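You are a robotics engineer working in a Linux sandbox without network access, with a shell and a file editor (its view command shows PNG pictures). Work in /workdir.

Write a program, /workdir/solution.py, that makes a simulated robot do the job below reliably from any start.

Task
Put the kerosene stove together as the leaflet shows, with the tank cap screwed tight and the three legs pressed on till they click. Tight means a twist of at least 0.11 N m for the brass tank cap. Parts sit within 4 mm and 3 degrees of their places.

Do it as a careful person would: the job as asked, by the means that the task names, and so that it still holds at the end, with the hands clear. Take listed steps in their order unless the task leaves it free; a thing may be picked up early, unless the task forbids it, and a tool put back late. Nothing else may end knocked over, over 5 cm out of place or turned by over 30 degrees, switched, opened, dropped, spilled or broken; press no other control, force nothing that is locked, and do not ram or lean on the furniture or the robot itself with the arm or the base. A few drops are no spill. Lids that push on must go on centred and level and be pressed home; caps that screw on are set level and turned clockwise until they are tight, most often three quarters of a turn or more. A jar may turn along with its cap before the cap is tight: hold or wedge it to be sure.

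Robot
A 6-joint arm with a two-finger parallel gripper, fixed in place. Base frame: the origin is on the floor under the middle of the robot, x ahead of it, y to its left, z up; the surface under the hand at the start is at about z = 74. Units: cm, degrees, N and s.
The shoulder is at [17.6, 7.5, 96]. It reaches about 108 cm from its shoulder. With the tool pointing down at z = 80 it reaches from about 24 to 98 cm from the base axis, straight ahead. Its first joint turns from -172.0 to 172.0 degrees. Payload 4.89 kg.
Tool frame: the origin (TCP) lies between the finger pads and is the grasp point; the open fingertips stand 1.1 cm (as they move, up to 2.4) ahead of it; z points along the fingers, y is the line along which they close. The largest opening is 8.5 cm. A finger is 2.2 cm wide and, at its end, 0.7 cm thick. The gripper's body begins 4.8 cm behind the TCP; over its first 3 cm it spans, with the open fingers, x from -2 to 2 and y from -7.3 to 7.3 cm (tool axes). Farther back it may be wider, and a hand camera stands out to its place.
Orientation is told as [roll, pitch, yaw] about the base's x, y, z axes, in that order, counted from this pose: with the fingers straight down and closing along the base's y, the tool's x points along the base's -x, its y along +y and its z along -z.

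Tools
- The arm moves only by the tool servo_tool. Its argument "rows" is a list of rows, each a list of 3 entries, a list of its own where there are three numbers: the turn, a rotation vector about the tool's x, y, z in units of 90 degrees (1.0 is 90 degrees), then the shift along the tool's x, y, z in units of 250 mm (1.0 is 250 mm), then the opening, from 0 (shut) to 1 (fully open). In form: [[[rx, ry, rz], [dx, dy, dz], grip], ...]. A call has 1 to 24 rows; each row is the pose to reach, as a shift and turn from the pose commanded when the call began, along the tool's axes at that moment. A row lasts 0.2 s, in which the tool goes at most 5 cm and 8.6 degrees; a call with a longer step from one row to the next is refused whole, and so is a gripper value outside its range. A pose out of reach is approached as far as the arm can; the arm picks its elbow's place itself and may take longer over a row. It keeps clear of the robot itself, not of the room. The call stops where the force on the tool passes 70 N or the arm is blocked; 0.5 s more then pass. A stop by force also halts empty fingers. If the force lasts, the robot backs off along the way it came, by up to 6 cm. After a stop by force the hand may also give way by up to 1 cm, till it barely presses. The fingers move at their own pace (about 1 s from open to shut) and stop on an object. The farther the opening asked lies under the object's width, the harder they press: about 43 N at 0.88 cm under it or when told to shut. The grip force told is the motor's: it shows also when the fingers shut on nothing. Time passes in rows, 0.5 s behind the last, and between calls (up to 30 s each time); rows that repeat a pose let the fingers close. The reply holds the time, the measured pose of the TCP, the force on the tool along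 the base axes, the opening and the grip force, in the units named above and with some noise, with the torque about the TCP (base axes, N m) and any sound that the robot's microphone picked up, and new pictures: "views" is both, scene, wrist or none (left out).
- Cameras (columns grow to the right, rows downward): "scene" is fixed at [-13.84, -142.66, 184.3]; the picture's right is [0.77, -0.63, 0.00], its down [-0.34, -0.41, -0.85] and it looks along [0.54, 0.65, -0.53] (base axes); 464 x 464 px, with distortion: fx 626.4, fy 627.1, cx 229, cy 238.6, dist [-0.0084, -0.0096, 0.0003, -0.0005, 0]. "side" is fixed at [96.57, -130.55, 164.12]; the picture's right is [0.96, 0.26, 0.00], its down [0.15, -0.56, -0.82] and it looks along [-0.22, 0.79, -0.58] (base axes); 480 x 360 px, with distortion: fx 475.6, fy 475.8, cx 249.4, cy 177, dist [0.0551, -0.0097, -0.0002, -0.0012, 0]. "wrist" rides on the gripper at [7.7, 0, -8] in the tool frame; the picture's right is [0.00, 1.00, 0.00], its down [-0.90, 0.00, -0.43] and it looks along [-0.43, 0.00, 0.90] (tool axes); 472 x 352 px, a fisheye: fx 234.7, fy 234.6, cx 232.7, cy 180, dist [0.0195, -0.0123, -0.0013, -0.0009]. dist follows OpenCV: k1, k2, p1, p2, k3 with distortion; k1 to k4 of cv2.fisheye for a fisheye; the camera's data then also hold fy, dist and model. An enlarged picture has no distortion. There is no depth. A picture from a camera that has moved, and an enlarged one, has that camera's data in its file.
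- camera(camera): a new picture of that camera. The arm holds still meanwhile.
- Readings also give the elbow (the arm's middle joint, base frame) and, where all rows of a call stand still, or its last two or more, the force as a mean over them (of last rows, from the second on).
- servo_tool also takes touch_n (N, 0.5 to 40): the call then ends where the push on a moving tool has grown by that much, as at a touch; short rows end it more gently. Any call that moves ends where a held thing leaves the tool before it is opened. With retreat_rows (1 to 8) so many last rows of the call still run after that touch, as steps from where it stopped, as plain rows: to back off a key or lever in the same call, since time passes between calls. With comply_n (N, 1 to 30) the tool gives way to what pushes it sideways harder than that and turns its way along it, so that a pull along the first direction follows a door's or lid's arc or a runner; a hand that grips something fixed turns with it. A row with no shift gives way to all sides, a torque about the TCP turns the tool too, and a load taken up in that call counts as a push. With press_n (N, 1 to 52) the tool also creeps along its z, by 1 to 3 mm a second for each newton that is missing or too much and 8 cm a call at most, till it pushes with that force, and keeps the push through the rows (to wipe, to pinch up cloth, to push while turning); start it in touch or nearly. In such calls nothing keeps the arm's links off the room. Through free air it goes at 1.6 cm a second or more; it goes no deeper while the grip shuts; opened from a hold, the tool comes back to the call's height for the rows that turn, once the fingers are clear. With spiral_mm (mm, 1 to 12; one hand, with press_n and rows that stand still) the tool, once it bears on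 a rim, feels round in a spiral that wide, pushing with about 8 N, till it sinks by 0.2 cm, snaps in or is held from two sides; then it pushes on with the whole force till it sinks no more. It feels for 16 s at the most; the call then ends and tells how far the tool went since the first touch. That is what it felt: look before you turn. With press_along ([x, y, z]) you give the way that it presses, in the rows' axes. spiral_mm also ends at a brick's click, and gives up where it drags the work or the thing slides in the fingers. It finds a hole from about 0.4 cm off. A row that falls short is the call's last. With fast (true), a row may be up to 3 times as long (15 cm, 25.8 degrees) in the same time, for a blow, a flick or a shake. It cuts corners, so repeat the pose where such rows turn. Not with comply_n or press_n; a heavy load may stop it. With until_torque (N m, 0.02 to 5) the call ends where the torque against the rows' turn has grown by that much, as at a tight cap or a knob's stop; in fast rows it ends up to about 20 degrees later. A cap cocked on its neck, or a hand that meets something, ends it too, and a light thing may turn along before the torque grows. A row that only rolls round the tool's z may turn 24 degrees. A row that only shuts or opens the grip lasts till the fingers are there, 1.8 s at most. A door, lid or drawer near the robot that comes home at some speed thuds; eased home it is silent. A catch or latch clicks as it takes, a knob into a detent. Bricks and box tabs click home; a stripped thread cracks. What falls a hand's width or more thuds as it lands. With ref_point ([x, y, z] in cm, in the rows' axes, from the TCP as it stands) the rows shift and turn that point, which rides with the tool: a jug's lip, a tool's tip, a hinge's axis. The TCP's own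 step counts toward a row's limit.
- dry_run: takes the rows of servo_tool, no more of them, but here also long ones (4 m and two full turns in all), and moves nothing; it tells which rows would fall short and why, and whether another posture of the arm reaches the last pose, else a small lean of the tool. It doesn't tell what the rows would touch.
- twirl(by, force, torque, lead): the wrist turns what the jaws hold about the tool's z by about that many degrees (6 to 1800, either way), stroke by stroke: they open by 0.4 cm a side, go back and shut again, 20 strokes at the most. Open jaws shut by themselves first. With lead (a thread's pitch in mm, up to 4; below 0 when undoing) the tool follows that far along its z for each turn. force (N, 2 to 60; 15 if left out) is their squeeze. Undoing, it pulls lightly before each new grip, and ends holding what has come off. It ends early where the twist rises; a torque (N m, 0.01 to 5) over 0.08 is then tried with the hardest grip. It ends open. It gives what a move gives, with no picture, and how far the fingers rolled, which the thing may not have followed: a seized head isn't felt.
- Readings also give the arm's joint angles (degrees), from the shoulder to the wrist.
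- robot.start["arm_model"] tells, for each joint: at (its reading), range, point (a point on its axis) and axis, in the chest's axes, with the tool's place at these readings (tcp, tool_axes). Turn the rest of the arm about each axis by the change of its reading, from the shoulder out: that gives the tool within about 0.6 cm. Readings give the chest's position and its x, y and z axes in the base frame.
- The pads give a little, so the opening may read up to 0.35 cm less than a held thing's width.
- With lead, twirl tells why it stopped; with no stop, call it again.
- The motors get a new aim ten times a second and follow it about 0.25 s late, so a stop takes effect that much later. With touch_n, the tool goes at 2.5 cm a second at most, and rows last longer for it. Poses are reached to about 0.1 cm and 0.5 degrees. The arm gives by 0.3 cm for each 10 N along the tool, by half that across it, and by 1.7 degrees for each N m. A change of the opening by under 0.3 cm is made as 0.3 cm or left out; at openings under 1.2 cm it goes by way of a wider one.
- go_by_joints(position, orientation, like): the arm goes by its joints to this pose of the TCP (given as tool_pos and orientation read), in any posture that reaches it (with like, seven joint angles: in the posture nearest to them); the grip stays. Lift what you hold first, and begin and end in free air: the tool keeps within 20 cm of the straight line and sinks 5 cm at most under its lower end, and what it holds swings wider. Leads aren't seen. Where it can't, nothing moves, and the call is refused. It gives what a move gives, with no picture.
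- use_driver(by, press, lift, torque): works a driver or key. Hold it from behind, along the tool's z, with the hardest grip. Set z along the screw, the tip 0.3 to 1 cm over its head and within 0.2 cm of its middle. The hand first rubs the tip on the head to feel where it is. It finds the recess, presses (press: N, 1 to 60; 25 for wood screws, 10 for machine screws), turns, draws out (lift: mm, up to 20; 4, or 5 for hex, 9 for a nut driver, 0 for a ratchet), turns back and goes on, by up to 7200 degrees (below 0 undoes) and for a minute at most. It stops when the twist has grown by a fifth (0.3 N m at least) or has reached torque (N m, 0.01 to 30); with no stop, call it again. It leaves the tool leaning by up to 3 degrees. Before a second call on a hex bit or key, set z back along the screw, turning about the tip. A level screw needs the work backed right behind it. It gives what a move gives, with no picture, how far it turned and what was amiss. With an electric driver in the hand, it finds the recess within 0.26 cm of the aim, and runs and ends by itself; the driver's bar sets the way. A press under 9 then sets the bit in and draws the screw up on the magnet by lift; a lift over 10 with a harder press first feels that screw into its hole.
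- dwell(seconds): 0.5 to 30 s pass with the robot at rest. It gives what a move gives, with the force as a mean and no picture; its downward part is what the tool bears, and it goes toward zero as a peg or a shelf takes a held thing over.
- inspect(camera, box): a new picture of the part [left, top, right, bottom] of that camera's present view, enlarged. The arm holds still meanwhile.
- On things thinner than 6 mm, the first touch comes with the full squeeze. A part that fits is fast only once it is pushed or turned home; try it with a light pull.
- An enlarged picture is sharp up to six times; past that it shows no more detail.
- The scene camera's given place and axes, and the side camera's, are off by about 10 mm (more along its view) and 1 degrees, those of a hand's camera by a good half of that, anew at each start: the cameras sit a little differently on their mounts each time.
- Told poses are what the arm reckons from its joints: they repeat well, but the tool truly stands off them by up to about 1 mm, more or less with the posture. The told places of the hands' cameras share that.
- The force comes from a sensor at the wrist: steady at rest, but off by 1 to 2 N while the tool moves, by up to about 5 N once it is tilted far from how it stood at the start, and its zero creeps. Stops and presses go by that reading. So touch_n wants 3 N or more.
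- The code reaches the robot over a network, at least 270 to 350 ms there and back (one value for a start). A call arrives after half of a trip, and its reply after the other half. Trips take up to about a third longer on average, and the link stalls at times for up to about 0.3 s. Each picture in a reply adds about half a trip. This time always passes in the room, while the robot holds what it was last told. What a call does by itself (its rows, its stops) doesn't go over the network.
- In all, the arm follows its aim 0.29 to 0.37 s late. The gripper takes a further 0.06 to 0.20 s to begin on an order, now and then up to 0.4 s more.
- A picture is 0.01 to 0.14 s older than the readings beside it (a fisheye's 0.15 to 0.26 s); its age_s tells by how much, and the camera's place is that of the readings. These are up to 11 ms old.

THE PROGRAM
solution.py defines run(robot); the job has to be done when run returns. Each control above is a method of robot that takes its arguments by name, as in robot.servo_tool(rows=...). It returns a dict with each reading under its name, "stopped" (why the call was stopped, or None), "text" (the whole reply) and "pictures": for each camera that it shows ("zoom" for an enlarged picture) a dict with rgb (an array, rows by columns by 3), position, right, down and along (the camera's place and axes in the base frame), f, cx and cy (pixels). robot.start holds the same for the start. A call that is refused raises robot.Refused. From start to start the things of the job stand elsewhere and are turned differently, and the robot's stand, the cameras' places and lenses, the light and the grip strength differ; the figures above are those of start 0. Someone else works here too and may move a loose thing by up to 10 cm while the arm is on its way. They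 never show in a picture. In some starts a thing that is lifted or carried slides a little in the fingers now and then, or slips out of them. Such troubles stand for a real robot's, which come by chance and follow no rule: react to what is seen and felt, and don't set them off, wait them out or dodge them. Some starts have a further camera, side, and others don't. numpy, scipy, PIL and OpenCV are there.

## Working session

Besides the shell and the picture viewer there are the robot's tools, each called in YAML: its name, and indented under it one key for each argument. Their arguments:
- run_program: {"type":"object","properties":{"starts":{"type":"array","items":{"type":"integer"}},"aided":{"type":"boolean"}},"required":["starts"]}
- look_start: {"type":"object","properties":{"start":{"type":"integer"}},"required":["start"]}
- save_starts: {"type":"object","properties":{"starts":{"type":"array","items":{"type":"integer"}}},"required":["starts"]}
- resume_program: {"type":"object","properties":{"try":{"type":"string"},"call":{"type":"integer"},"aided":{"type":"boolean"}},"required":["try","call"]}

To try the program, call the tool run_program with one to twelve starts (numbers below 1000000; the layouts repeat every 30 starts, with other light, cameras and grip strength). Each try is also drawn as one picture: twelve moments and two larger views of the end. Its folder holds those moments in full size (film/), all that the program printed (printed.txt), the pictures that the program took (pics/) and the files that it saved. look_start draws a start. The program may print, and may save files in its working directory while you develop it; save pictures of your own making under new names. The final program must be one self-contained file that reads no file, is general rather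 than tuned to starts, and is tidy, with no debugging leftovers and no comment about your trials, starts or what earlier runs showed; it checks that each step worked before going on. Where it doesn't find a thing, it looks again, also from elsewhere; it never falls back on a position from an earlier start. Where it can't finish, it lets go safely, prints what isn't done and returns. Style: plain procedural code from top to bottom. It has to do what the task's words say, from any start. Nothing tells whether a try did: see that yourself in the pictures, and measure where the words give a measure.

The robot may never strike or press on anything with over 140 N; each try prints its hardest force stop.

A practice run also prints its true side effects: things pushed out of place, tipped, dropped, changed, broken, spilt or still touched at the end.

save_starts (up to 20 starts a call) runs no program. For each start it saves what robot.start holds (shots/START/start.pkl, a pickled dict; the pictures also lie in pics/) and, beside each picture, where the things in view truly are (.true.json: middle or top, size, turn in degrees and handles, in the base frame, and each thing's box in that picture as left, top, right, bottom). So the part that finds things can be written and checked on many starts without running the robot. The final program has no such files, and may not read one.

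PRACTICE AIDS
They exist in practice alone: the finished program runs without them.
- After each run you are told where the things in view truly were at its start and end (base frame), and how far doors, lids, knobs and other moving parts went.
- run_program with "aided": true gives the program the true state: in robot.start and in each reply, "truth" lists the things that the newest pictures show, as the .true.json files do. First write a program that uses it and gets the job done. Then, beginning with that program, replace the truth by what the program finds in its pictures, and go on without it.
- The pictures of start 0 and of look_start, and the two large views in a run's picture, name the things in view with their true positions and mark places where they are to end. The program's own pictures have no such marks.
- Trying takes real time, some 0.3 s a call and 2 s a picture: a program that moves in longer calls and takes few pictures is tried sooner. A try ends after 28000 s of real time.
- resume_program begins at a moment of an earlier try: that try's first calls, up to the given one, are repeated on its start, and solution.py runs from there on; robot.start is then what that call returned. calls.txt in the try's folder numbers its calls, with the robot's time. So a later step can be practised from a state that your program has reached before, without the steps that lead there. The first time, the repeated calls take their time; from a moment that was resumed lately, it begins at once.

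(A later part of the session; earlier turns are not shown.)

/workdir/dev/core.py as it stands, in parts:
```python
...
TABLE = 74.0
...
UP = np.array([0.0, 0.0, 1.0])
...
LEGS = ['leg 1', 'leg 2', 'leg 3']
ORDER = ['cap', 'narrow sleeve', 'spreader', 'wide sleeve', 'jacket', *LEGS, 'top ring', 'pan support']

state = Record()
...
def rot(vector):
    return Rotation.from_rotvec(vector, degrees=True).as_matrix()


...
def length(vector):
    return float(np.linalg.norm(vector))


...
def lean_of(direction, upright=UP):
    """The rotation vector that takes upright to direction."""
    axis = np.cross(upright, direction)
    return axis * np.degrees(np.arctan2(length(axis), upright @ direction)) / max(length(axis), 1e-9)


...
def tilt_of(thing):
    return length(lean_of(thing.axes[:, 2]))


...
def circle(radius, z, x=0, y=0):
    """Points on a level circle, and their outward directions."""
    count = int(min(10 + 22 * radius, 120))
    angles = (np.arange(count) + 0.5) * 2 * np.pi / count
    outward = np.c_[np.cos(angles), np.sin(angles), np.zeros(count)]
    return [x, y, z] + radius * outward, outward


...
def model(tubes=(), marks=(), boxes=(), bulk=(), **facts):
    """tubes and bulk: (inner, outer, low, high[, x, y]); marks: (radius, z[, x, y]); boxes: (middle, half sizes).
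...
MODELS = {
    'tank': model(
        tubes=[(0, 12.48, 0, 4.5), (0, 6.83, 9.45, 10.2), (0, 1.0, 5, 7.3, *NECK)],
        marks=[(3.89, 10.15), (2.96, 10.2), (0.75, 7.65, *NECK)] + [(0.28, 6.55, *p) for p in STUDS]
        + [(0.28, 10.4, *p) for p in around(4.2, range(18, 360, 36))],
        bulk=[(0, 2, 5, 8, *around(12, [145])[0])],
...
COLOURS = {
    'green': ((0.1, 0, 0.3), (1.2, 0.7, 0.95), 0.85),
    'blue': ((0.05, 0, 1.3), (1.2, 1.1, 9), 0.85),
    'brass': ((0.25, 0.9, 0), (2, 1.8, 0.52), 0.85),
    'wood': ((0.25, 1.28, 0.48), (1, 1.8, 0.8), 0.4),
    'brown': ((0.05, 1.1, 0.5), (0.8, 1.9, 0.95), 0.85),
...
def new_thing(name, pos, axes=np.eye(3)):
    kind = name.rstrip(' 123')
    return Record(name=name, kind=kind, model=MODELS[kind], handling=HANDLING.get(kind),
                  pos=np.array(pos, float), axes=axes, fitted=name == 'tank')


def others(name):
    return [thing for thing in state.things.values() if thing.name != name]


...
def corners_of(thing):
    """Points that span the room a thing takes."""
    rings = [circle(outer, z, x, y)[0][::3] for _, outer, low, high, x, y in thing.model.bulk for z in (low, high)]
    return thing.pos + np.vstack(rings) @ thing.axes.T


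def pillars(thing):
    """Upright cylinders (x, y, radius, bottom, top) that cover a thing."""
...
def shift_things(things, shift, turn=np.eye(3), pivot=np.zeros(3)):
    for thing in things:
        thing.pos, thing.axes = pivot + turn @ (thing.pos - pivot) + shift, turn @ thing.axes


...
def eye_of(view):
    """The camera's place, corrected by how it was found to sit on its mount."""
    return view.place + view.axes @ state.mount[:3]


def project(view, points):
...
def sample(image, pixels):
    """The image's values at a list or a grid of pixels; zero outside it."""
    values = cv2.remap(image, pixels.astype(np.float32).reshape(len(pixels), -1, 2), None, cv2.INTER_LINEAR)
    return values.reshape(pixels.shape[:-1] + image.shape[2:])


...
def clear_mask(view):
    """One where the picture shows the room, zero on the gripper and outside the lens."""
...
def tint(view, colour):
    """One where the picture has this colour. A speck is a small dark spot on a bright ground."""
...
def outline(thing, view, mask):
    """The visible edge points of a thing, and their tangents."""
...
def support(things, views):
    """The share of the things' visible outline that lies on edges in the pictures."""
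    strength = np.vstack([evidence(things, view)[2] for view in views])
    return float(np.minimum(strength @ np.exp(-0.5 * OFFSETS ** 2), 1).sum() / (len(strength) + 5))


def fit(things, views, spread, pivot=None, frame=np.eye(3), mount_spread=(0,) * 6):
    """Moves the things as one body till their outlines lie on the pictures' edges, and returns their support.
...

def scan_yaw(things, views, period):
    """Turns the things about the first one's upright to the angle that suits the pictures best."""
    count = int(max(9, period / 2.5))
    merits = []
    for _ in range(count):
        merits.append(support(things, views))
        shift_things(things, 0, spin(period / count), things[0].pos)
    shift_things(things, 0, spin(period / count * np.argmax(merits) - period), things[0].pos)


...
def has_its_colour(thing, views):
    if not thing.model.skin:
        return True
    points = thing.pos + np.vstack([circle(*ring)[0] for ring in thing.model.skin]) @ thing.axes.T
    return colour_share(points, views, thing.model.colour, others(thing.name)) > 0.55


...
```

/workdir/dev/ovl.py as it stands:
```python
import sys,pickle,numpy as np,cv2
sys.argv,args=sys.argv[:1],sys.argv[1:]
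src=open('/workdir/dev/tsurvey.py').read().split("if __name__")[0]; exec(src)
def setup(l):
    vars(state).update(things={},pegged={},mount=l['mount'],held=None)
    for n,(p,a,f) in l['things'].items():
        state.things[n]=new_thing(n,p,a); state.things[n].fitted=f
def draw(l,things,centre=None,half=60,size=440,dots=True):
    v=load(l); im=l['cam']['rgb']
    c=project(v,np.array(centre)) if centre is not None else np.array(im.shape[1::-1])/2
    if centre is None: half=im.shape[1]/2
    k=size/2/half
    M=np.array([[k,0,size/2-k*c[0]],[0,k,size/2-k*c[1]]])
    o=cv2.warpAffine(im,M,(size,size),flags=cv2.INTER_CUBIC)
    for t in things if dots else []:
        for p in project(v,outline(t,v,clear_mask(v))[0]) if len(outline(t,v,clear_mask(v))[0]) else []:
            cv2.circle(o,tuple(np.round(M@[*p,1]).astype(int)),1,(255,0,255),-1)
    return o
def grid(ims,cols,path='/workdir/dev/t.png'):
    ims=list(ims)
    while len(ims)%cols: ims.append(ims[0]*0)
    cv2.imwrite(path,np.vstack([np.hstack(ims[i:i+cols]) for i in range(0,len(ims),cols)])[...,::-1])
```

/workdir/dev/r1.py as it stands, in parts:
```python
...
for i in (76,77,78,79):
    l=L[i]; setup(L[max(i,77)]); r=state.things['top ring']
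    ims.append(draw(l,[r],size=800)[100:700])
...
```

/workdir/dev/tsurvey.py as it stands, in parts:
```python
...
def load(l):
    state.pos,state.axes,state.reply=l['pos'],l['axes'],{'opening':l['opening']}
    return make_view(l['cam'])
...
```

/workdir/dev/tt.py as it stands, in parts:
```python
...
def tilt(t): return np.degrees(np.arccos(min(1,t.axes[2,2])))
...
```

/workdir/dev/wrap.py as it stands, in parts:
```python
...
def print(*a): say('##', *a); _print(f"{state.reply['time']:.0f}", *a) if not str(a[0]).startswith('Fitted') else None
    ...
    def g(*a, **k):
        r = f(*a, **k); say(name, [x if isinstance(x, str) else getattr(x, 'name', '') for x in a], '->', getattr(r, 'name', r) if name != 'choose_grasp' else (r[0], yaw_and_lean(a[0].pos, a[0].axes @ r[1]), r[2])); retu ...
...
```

View /workdir/dev/t.png

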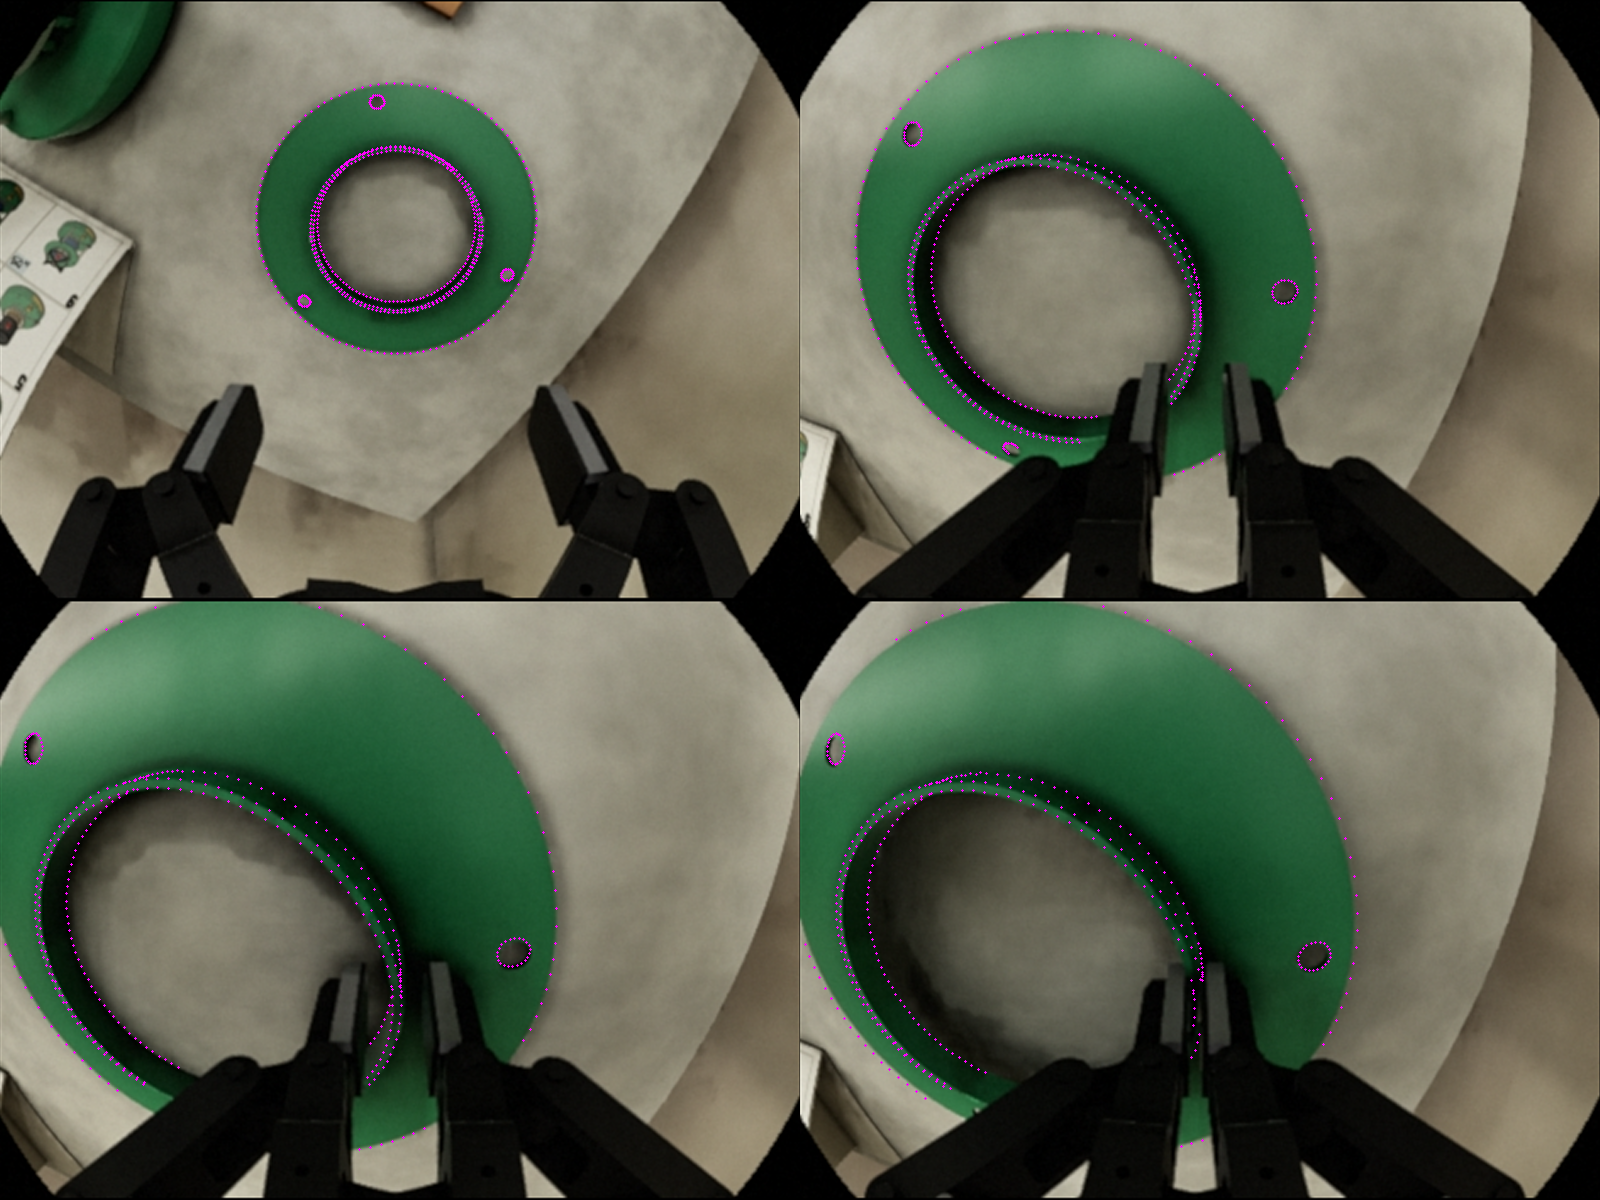

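```bash
cd /workdir; cat > dev/fall.py <<'E'
def edge_map(view, known):
    """Each pixel's edge as a complex number with twice the edge's angle; zero on the gripper and on known outlines."""
    mask = clear_mask(view)
    for point in project(view, np.vstack([outline(thing, view, mask)[0] for thing in known])):
        cv2.circle(mask, [int(c) for c in point.round()], 2, 0, -1)
    down, right = np.gradient(np.log(view.image + 40), axis=(0, 1))
    edges = -((right + 1j * down) ** 2).sum(2)
    edges *= mask / (np.abs(edges) + 0.004)
    return cv2.GaussianBlur(np.dstack([edges.real, edges.imag]), (0, 0), 1.2)


def resting_height(form, places, axes, known):
    """The heights at which a part in these poses lies on the table or on the known things."""
    corners = corners_of(Record(model=form, pos=0, axes=np.eye(3)))
    corners = corners[::len(corners) // 40 + 1] @ axes.transpose(0, 2, 1)
    ground = np.full((600, 600), TABLE, np.float32)
    for x, y, radius, _, top in sorted(np.vstack([pillars(thing) for thing in known]), key=lambda row: row[4]):
        cv2.circle(ground, (int(2 * x + 150.5), int(2 * y + 300.5)), int(2 * radius), top, -1)
    return (sample(ground, 2 * (places[:, None, :2] + corners[..., :2]) + (150, 300)) - corners[..., 2]).max(1)


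def pose_merits(form, places, axes, views):
    """How well a part's rims, sides and colour agree with the pictures in each of many poses."""
    angles = np.linspace(0, 2 * np.pi, 13)[:12]
    _, outer, low, high = form.tubes[0, :4]
    rims, skin = (np.array([(r * np.cos(angle), r * np.sin(angle), z) for r, z in rings for angle in angles]).reshape(-1, 3)
                  @ axes.transpose(0, 2, 1) + places[:, None] for rings in (form.rims, form.skin))
    spine = places[:, None] + np.linspace(low, high, 12)[:, None] * axes[:, None, :, 2]
    sums = np.zeros((4, len(places)))
    for view in views:
        side = np.cross(axes[..., 2], eye_of(view) - places)[:, None]
        side *= outer / np.linalg.norm(side, axis=2, keepdims=True)
        pixels = project(view, np.hstack([spine + side, spine - side, rims]))
        steps = np.gradient((pixels @ [1, 1j]).reshape(len(places), -1, 12), axis=2).reshape(len(places), -1)
        sums[0] += (sample(view.edges, pixels) @ [1, -1j] * steps ** 2 / (np.abs(steps) + 1e-6)).real.sum(1)
        sums[1] += (np.abs(steps) * (0.3 + 0.7 * sample(view.open, pixels))).sum(1)
        if form.skin:
            pixels = project(view, skin)
            sums[2] += (sample(tint(view, form.colour) * view.open, pixels)).sum(1)
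            sums[3] += sample(view.open, pixels).sum(1) * COLOURS[form.colour][2]
    return sums[0] / sums[1] * (np.minimum(sums[2] / (sums[3] + 5), 1) if form.skin else 1)


def likely_poses(name, views, middle, reach):
    """A few poses, within reach of middle, in which a fallen part may lie, lean or stand. The best comes first."""
    form, known, random = state.things[name].model, others(name), np.random.default_rng(len(views))
    for view in views:
        view.edges, view.open = edge_map(view, known), clear_mask(view).astype(np.float32)
    batches = []
    for _ in range(int(np.prod(reach) / 60) + 1):
        tilts = random.choice(TILTS[state.things[name].kind], 6000)
        angles = np.c_[random.uniform(0, 360, len(tilts)), tilts]
        axes = Rotation.from_euler('ZY', angles, degrees=True).as_matrix()
        places = middle + random.uniform(-1, 1, (len(tilts), 3)) * [*reach, 0]
        places[:, 2] = resting_height(form, places, axes, known)
        batches.append((places, axes, pose_merits(form, places, axes, views)))
    places, axes, merits = (np.concatenate(part) for part in zip(*batches))
    keep = np.argsort(-merits)[:500]
    places, axes, merits = places[keep], axes[keep], merits[keep]
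    for step in np.geomspace(1, 0.25, 60):
        new_axes = rot(random.normal(0, 5 * step, places.shape)) @ axes
        new_places = places + random.normal(0, 0.7 * step, places.shape) + form.height / 2 * (axes - new_axes)[..., 2]
        rest = resting_height(form, new_places, new_axes, known)
        new_places[:, 2] = np.clip(new_places[:, 2], resting_height(form, new_places, new_axes, []), rest)
        new_merits = pose_merits(form, new_places, new_axes, views)
        better = new_merits > merits
        places[better], axes[better], merits[better] = new_places[better], new_axes[better], new_merits[better]
    poses = []
    for index in np.argsort(-merits):
        thing = new_thing(name, places[index], axes[index]); thing.merit = merits[index]
        if len(poses) < 6 and all(length(middle_of(thing) - middle_of(other)) > 2 or abs(thing.axes[:, 2] @ other.axes[:, 2]) < 0.9 for other in poses):
            poses.append(thing)
    return poses

def middle_of(thing):
    return thing.pos + thing.axes[:, 2] * thing.model.height / 2

LEANS = list(range(5, 80, 5))
TILTS = {'leg': [90] * 9 + [80, 70, 60, 45, 0], 'cap': [0] * 20 + [90] * 5 + LEANS}
for k in ('narrow sleeve', 'wide sleeve', 'jacket'): TILTS[k] = [0] * 5 + [90] * 15 + LEANS
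for k in ('spreader', 'top ring', 'pan support'): TILTS[k] = [0] * 5 + LEANS
E
sed -i 's/np.vstack(\[pillars(thing) for thing in known\]), key/[row for thing in known for row in pillars(thing)], key/' dev/fall.py
cat > dev/tf.py <<'E'
exec(open('/workdir/dev/ovl.py').read()); exec(open('/workdir/dev/fall.py').read())
import glob,time
def cases():
    for r in sorted(glob.glob('/workdir/runs/023_*')):
        L=pickle.load(open(r+'/log.pkl','rb'))
        for i,l in enumerate(L):
            if 'drop' in l and l['drop'][2] and f'{r[-2:]}:{i}' not in ('11:58','17:77','17:88'): yield f'{r[-2:]}:{i}',L,i,*l['drop']
    L=pickle.load(open('/workdir/runs/024_start55/log.pkl','rb')); yield '55:26',L,26,'narrow sleeve',np.array([55,-15,74.]),dict(centre=[50.8,-20.2,77.6],tilt=90)
if __name__=='__main__':
  for tag,L,i,name,where,u in cases():
    if args and not any(a in tag+name for a in args): continue
    setup(L[i]); views=[load(l) for l in L[i:i+3]]; t0=time.time()
    P=likely_poses(name,views,np.r_[where[:2],TABLE],(20,20))
    print(tag,name,u['tilt'],f'{time.time()-t0:.1f}s',' | '.join(f"{p.merit:.2f} e{length(middle_of(p)-u['centre']):.1f} t{tilt_of(p):.0f}" for p in P[:4]))
E
python3 dev/tf.py
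```

```text
11:70 cap 0 1.8s 0.74 e0.3 t9 | 0.63 e0.6 t28 | 0.60 e0.5 t24 | 0.57 e0.7 t38
11:83 top ring 0 1.9s 0.77 e0.2 t0 | 0.43 e2.3 t11 | 0.31 e2.9 t11 | 0.30 e3.5 t18
11:94 pan support 0 1.8s 0.82 e0.2 t1 | 0.47 e2.2 t14 | 0.28 e2.6 t17 | 0.22 e8.0 t72
12:54 leg 2 89 0.9s 0.58 e0.5 t88 | 0.54 e1.9 t74 | 0.53 e1.9 t90 | 0.51 e11.7 t86
12:65 cap 0 1.8s 0.73 e0.2 t7 | 0.64 e0.5 t24 | 0.56 e0.5 t23 | 0.56 e0.7 t35
12:76 top ring 0 1.8s 0.76 e0.2 t0 | 0.43 e2.3 t11 | 0.34 e2.1 t8 | 0.32 e4.4 t21
12:87 pan support 0 1.7s 0.81 e0.3 t2 | 0.42 e2.6 t17 | 0.36 e2.4 t15 | 0.25 e3.8 t25
13:45 leg 1 89 0.9s 0.67 e3.2 t91 | 0.67 e5.3 t87 | 0.66 e0.9 t90 | 0.59 e4.4 t71
13:56 cap 180 1.6s 0.77 e0.3 t14 | 0.67 e0.7 t43 | 0.67 e0.7 t35 | 0.64 e0.4 t18
13:67 leg 2 89 0.8s 0.61 e1.4 t85 | 0.59 e0.8 t91 | 0.55 e2.6 t69 | 0.55 e17.3 t91
13:78 top ring 13 1.7s 0.65 e0.2 t13 | 0.36 e1.3 t16 | 0.35 e2.2 t25 | 0.25 e3.1 t26
13:89 pan support 5 1.5s 0.65 e0.3 t4 | 0.41 e2.3 t11 | 0.31 e2.2 t15 | 0.31 e2.8 t22
14:81 pan support 10 1.7s 0.46 e0.1 t10 | 0.21 e2.3 t12 | 0.20 e2.3 t14 | 0.19 e20.6 t55
14:92 cap 180 1.7s 0.58 e0.7 t35 | 0.54 e0.3 t17 | 0.49 e0.5 t26 | 0.48 e0.2 t10
15:71 top ring 67 1.9s 0.32 e0.8 t69 | 0.20 e3.1 t72 | 0.20 e1.8 t70 | 0.20 e5.5 t73
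15:82 cap 0 1.7s 0.72 e0.4 t18 | 0.63 e0.8 t45 | 0.61 e0.6 t31 | 0.61 e0.7 t39
15:93 pan support 0 1.6s 0.83 e0.2 t1 | 0.42 e2.5 t15 | 0.40 e2.5 t15 | 0.27 e3.3 t21
16:71 top ring 63 1.9s 0.46 e0.1 t64 | 0.24 e2.0 t65 | 0.19 e5.8 t59 | 0.18 e2.5 t73
16:86 pan support 0 1.6s 0.78 e0.3 t2 | 0.40 e7.7 t60 | 0.39 e2.7 t16 | 0.27 e2.3 t15
18:45 leg 1 89 0.9s 0.59 e1.1 t87 | 0.58 e3.0 t63 | 0.54 e3.5 t65 | 0.53 e2.5 t105
18:56 cap 180 1.6s 0.76 e0.1 t4 | 0.68 e0.4 t23 | 0.67 e0.5 t26 | 0.59 e0.7 t39
18:67 leg 2 89 0.8s 0.47 e1.2 t88 | 0.43 e2.0 t90 | 0.42 e1.9 t106 | 0.42 e3.3 t64
18:78 top ring 9 1.8s 0.68 e0.3 t10 | 0.40 e2.0 t13 | 0.38 e2.0 t20 | 0.36 e1.9 t10
18:89 pan support 0 1.5s 0.81 e0.1 t0 | 0.45 e2.2 t15 | 0.31 e2.6 t16 | 0.28 e8.0 t69
20:73 top ring 55 1.8s 0.58 e0.1 t55 | 0.28 e2.8 t55 | 0.24 e2.3 t56 | 0.19 e5.0 t55
20:84 cap 180 1.7s 0.76 e0.1 t6 | 0.65 e0.4 t22 | 0.63 e0.5 t31 | 0.59 e0.7 t43
20:95 pan support 0 1.6s 0.84 e0.1 t1 | 0.43 e2.1 t14 | 0.34 e2.3 t14 | 0.23 e4.2 t27
21:29 wide sleeve 90 1.7s 0.11 e25.7 t9 | 0.11 e50.0 t7 | 0.10 e25.4 t18 | 0.09 e50.8 t15
21:40 cap 0 1.7s 0.65 e0.2 t6 | 0.53 e0.6 t23 | 0.51 e0.7 t32 | 0.50 e0.7 t29
21:51 jacket 90 1.9s 0.60 e0.1 t91 | 0.29 e1.7 t61 | 0.28 e0.8 t91 | 0.25 e0.1 t13
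21:62 leg 1 89 0.8s 0.51 e1.0 t88 | 0.48 e2.2 t89 | 0.47 e6.5 t29 | 0.47 e2.4 t72
21:73 leg 2 89 0.8s 0.67 e10.8 t91 | 0.66 e8.4 t91 | 0.64 e10.3 t54 | 0.62 e9.4 t73
21:84 top ring 15 1.7s 0.61 e0.2 t11 | 0.41 e2.1 t10 | 0.38 e1.6 t26 | 0.33 e0.9 t19
21:95 pan support 0 1.5s 0.83 e0.2 t1 | 0.47 e2.2 t15 | 0.34 e2.2 t14 | 0.24 e4.4 t30
55:26 narrow sleeve 90 1.8s 0.58 e0.3 t90 | 0.35 e1.2 t98 | 0.35 e1.1 t69 | 0.32 e0.3 t2
```

```bash
cd /workdir; cat > dev/r1.py <<'E'
exec(open('/workdir/dev/tf.py').read().split("if __name__")[0])
ims=[]
for tag,L,i,name,where,u in cases():
    if tag in ('13:56','14:92','18:56','21:40','12:54','18:45','18:67','21:62'):
        for j in (4,6):
            im=L[i+j]['cam']['rgb']; ims.append(cv2.resize(im,(330,330)))
print(im.shape)
grid(ims,6)
E
python3 dev/r1.py
```

```text
(472, 472, 3)
```

View /workdir/dev/t.png

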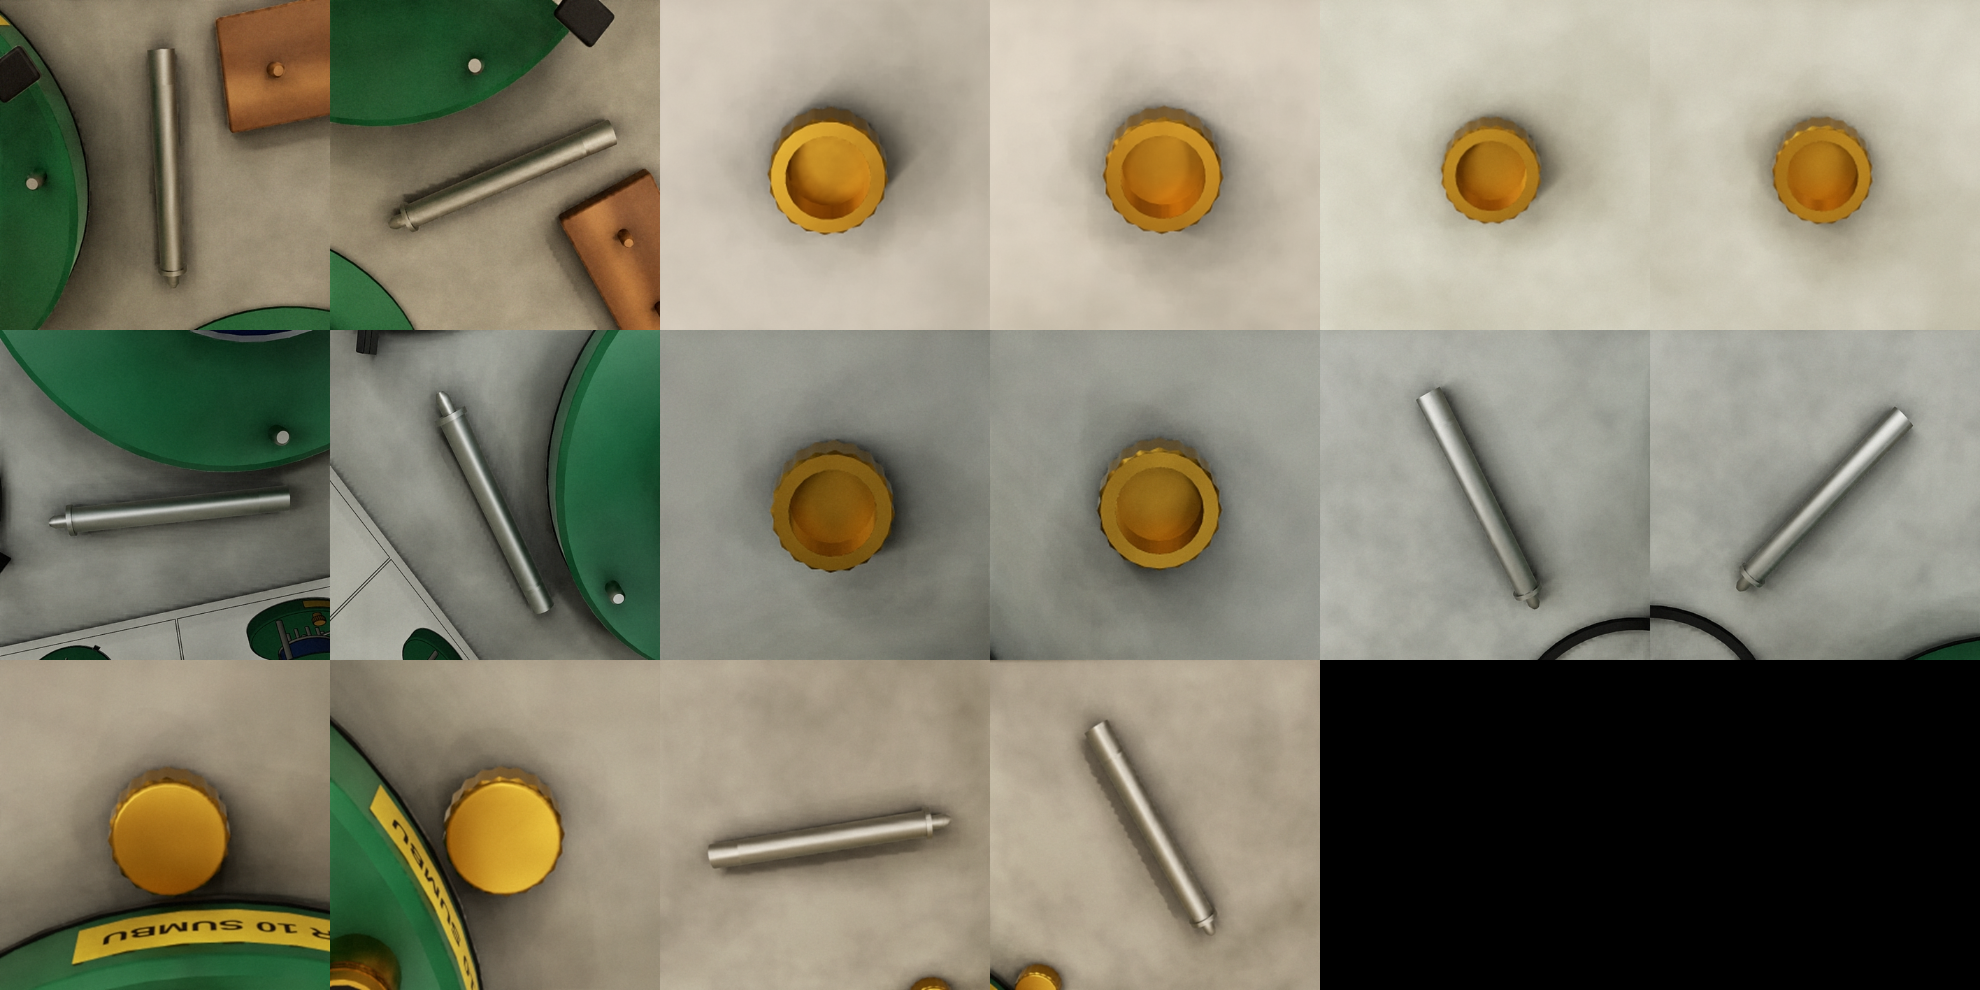

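```bash
cd /workdir; cat > dev/r1.py <<'E'
exec(open('/workdir/dev/tf.py').read().split("if __name__")[0])
ims=[]
MODELS['leg']=model(tubes=[(0, 0.725, 0, 12.9), (0, 0.9, 12.9, 13.2), (0, 0.38, 13.2, 14.2)],period=0, colour=None, skin=[], rims=[])
def flipped(t): return new_thing(t.name,t.pos+t.axes[:,2]*t.model.height,t.axes@np.diag([1,-1,-1]))
for tag,L,i,name,where,u in cases():
    if tag in ('21:29','21:51'):
        for j in (4,6): ims.append(cv2.resize(L[i+j]['cam']['rgb'],(480,480)))
    if tag in ('12:54','18:45','18:67','21:62'):
        setup(L[i]); views=[load(l) for l in L[i:i+3]]
        t=likely_poses(name,views,np.r_[where[:2],TABLE],(20,20))[0]
        V=[load(L[i+j]) for j in (3,5)]; Z=[load(L[i+j]) for j in (4,6)]
        res=[]
        for c in (t,flipped(t)):
            fit([c],V,[.4,.4,.4,3,3,3],middle_of(c))
            p=c.pos; S=[]
            for d in np.arange(-5,5,.3): c.pos=p+d*c.axes[:,2]; S.append(support([c],V))
            c.pos=p+(-5+.3*np.argmax(S))*c.axes[:,2]
            s1=fit([c],V,[.2,.2,.2,1,1,1],middle_of(c)); s=fit([c],Z,[.2,.2,.2,1,1,1],middle_of(c)); res.append((s,c)); print(tag,round(s1,2),round(s,2),middle_of(c)-u['centre'],round(tilt_of(c),1))
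        c=max(res,key=lambda r:r[0])[1]
        ims.append(draw(L[i+4],[c],c.pos+c.axes[:,2]*13,50,480)); ims.append(draw(L[i+4],[c],c.pos+c.axes[:,2],50,480))
grid(ims,4)
E
python3 dev/r1.py
```

```text
12:54 0.39 0.37 [-1.26 -0.4  -0.14] 91.3
12:54 0.43 0.44 [-0.13  0.12  0.03] 88.7
18:45 0.36 0.43 [0.13 1.23 0.46] 91.0
18:45 0.34 0.32 [0.43 0.17 0.89] 91.2
18:67 0.38 0.33 [-1.24  0.43  0.22] 90.6
18:67 0.4 0.36 [-0.06  0.27  0.23] 89.0
21:62 0.35 0.2 [0.76 0.15 0.68] 89.8
21:62 0.37 0.21 [0.77 0.11 0.64] 91.3
```

View /workdir/dev/t.png

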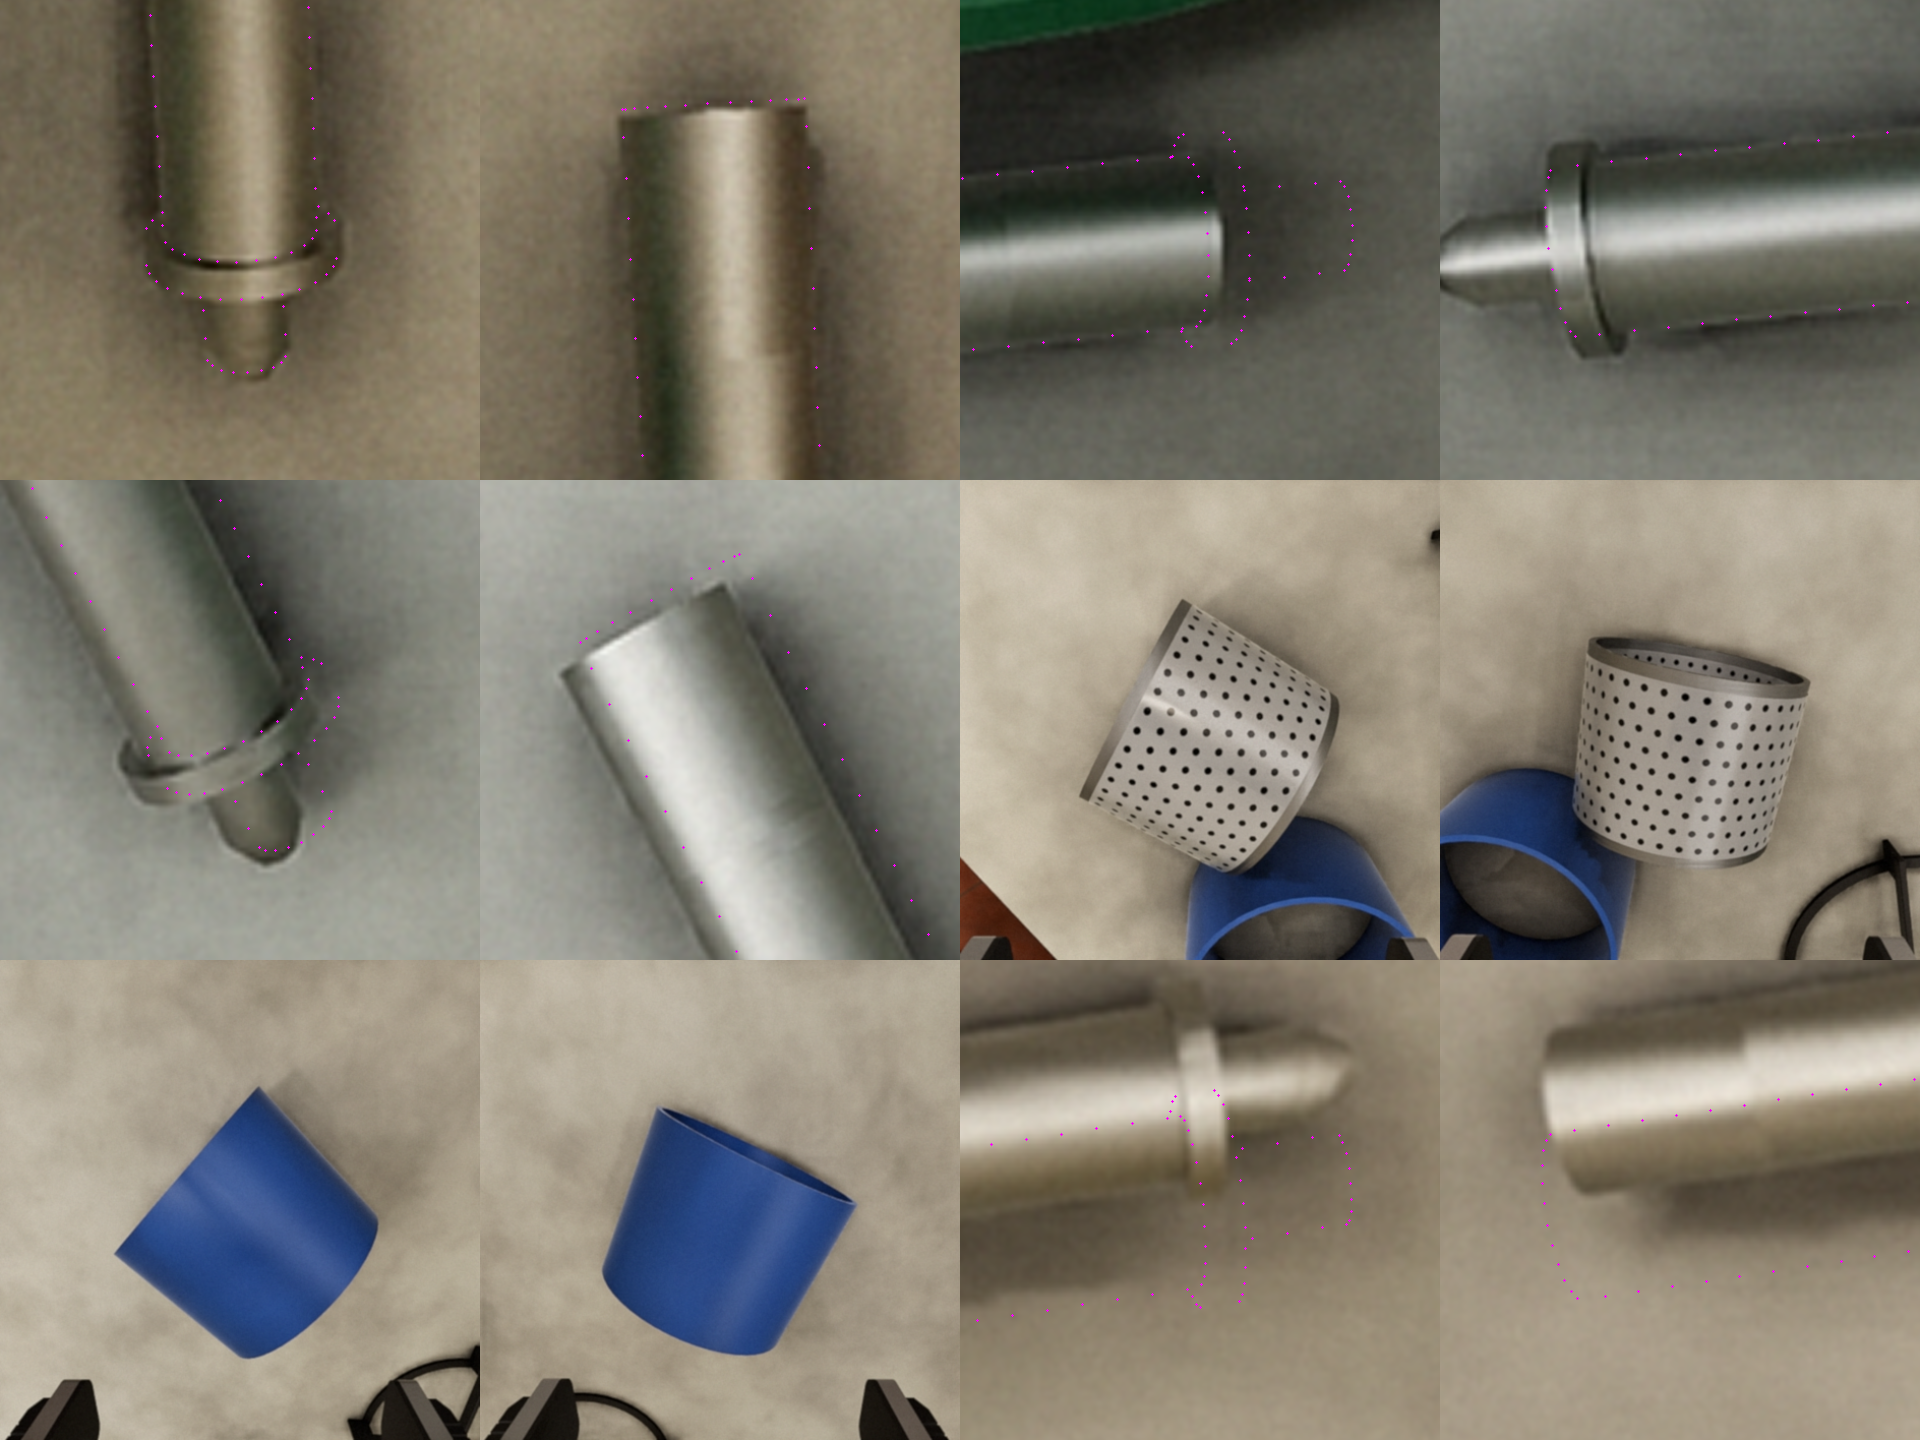

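```bash
cd /workdir; cat >> dev/fall.py <<'E'

MODELS['leg']=model(tubes=[(0, 0.725, 0, 12.87), (0, 0.9, 12.87, 13.15), (0, 0.38, 13.15, 14.2)],period=0, colour=None, skin=[], rims=[])
MODELS['cap']=model(tubes=[(0, 1.44, 0.05, 1.48)], marks=[(1.03, 0.05)],
        period=0, colour='brass', skin=[(0.4, 1.4), (1, 0.8)], rims=[(1.44, 1.4), (1.44, 0)])

def middle_of(thing):
    return thing.pos + thing.axes[:, 2] * thing.model.tubes[0, 2:4].mean()

def variant(thing, shift=0, turn=np.eye(3)):
    """A copy of a thing, turned about its middle and shifted."""
    copy = new_thing(thing.name, thing.pos, thing.axes)
    shift_things([copy], shift, turn, middle_of(thing))
    return copy

def upended(thing):
    return variant(thing, turn=rot(180 * thing.axes[:, 0]))

def settled(thing, tilt):
    """A copy of a thing that rests on the table with this tilt."""
    lean = lean_of(thing.axes[:, 2]) + 1e-6 * thing.axes[:, 0]
    copy = variant(thing, turn=rot(lean * (tilt / length(lean) - 1)))
    return variant(copy, (TABLE - corners_of(copy)[:, 2].min()) * UP)

def best_fit(guesses, views, spread):
    for guess in guesses:
        guess.support = fit([guess], views, spread, middle_of(guess))
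        guess.weight = (guess.support - 0.2) * sum(len(outline(guess, view, clear_mask(view))[0]) for view in views)
    if DBG: print('    ',[(round(g.support,2),round(g.weight),round(tilt_of(g))) for g in guesses])
    return max(guesses, key=lambda guess: guess.weight)

def best_pose(thing, wide, close):
    results = []
    tilts = (0, 90) if thing.kind == 'cap' else (90 * (tilt_of(thing) > 45),)
    for guesses, spread in (([settled(thing, tilt) for tilt in tilts], [0.3, 0.3, 0, 0, 0, 2]), ([variant(thing)], [0.3, 0.3, 0.3, 3, 3, 2])):
        best = best_fit(guesses, wide, spread)
        if best.model.period:
            scan_yaw([best], wide, best.model.period)
        along = best.axes[:, 2]
        if thing.kind == 'leg':
            aside = np.cross(along, eye_of(close[0]) - best.pos); aside /= length(aside)
            best = best_fit([variant(best, aside * step) for step in (0, 0.4, -0.4, 0.8, -0.8)], close, spread)
        shifts = np.arange(-3.5, 3.6, 0.5) if thing.kind == 'leg' else [0]
        ends = (best, upended(best)) if thing.kind in ('cap', 'spreader', 'leg') else (best,)
        results.append(best_fit([variant(end, along * shift) for end in ends for shift in shifts], close, spread))
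    resting, free = results
    return free if free.support > resting.support + 0.1 else resting
DBG=False
E
sed -i 's/^def scan_yaw(things, views, period):/def scan_yaw(things, views, period):/; s/shift_things(things, 0, spin(period \/ count), things\[0\].pos)/shift_things(things, 0, rot(things[0].axes[:, 2] * period \/ count), things[0].pos)/; s/shift_things(things, 0, spin(period \/ count \* np.argmax(merits) - period), things\[0\].pos)/shift_things(things, 0, rot(things[0].axes[:, 2] * (period \/ count * np.argmax(merits) - period)), things[0].pos)/' dev/core.py
cat > dev/tf2.py <<'E'
exec(open('/workdir/dev/tf.py').read().split("if __name__")[0])
DBG='-v' in args; args=[a for a in args if a!='-v']
for tag,L,i,name,where,u in cases():
    if tag=='55:26' or args and not any(a in tag+name for a in args): continue
    if tag=='21:29': where=np.array(u['centre'])
    setup(L[i]); views=[load(l) for l in L[i:i+3]]; t0=time.time()
    t=likely_poses(name,views,np.r_[where[:2],TABLE],(20,20))[0]
    V=[load(L[i+j]) for j in (3,5)]; Z=[load(L[i+j]) for j in (4,6)]
    c=best_pose(t,V,Z if t.model.radius<4 and t.kind!='narrow sleeve' else V)
    h={'cap':1.5,'leg':14.4,'pan support':3.2}.get(c.kind,c.model.height)
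    print(tag,name,u['tilt'],f'{time.time()-t0:.1f}s s={c.support:.2f}',c.pos+c.axes[:,2]*h/2-u['centre'],round(tilt_of(c),1),has_its_colour(c,V))
E
python3 dev/tf2.py
```

```text
11:70 cap 0 1.9s s=0.32 [-0.07  0.03  0.  ] 0.0 True
11:83 top ring 0 4.5s s=0.77 [-0.11  0.01  0.05] 0.0 True
11:94 pan support 0 3.5s s=0.73 [-0.01  0.03  0.  ] 0.0 True
12:54 leg 2 89 4.2s s=0.44 [ 0.03  0.19 -0.  ] 90.0 True
12:65 cap 0 1.9s s=0.30 [0.05 0.09 0.  ] 0.0 True
12:76 top ring 0 4.4s s=0.81 [0.04 0.07 0.05] 0.0 True
12:87 pan support 0 3.3s s=0.73 [0.03 0.04 0.  ] 0.0 True
13:45 leg 1 89 4.2s s=0.56 [-0.33 -0.15  1.19] 88.7 True
13:56 cap 180 1.8s s=0.33 [-0.    0.14 -0.1 ] 0.0 True
13:67 leg 2 89 4.0s s=0.45 [-0.04 -0.03  0.01] 90.0 True
13:78 top ring 13 3.9s s=0.65 [-0.08 -0.06 -0.02] 12.9 True
13:89 pan support 5 3.2s s=0.67 [-0.05 -0.02  0.02] 5.1 True
14:81 pan support 10 2.8s s=0.56 [0.03 0.05 0.13] 10.1 True
14:92 cap 180 1.8s s=0.23 [ 0.03  0.09 -0.07] 180.0 True
15:71 top ring 67 4.1s s=0.62 [ 0.21 -0.08 -0.08] 67.1 True
15:82 cap 0 1.8s s=0.45 [0.14 0.03 0.  ] 0.0 True
15:93 pan support 0 3.4s s=0.78 [ 0.16 -0.11  0.  ] 0.0 True
16:71 top ring 63 3.9s s=0.63 [ 0.06 -0.08 -0.13] 63.3 True
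16:86 pan support 0 3.2s s=0.77 [-0.01  0.02  0.  ] 0.0 True
18:45 leg 1 89 3.8s s=0.42 [ 0.05  0.06 -0.02] 90.0 True
18:56 cap 180 1.6s s=0.36 [ 0.05  0.13 -0.1 ] 0.0 True
18:67 leg 2 89 3.9s s=0.39 [ 0.11  0.   -0.01] 90.0 True
18:78 top ring 9 4.0s s=0.71 [ 0.04  0.08 -0.02] 9.4 True
18:89 pan support 0 3.2s s=0.74 [0.07 0.04 0.  ] 0.0 True
20:73 top ring 55 4.1s s=0.53 [ 0.01  0.05 -0.07] 55.3 True
20:84 cap 180 1.6s s=0.38 [ 0.05  0.18 -0.1 ] 0.0 True
20:95 pan support 0 3.4s s=0.77 [-0.   -0.02  0.  ] 0.0 True
21:29 wide sleeve 90 1.9s s=0.10 [-0.82  4.12 -0.02] 90.0 False
21:40 cap 0 1.8s s=0.28 [-0.07  0.06  0.  ] 0.0 True
21:51 jacket 90 1.9s s=0.73 [-0.05  0.05 -0.03] 90.0 True
21:62 leg 1 89 4.0s s=0.23 [-0.1   0.16 -0.16] 90.0 True
21:73 leg 2 89 3.4s s=0.27 [-0.52 10.24 -0.24] 90.0 True
21:84 top ring 15 3.7s s=0.64 [-0.02 -0.04  0.04] 15.0 True
21:95 pan support 0 3.1s s=0.74 [-0.06 -0.02  0.  ] 0.0 True
```

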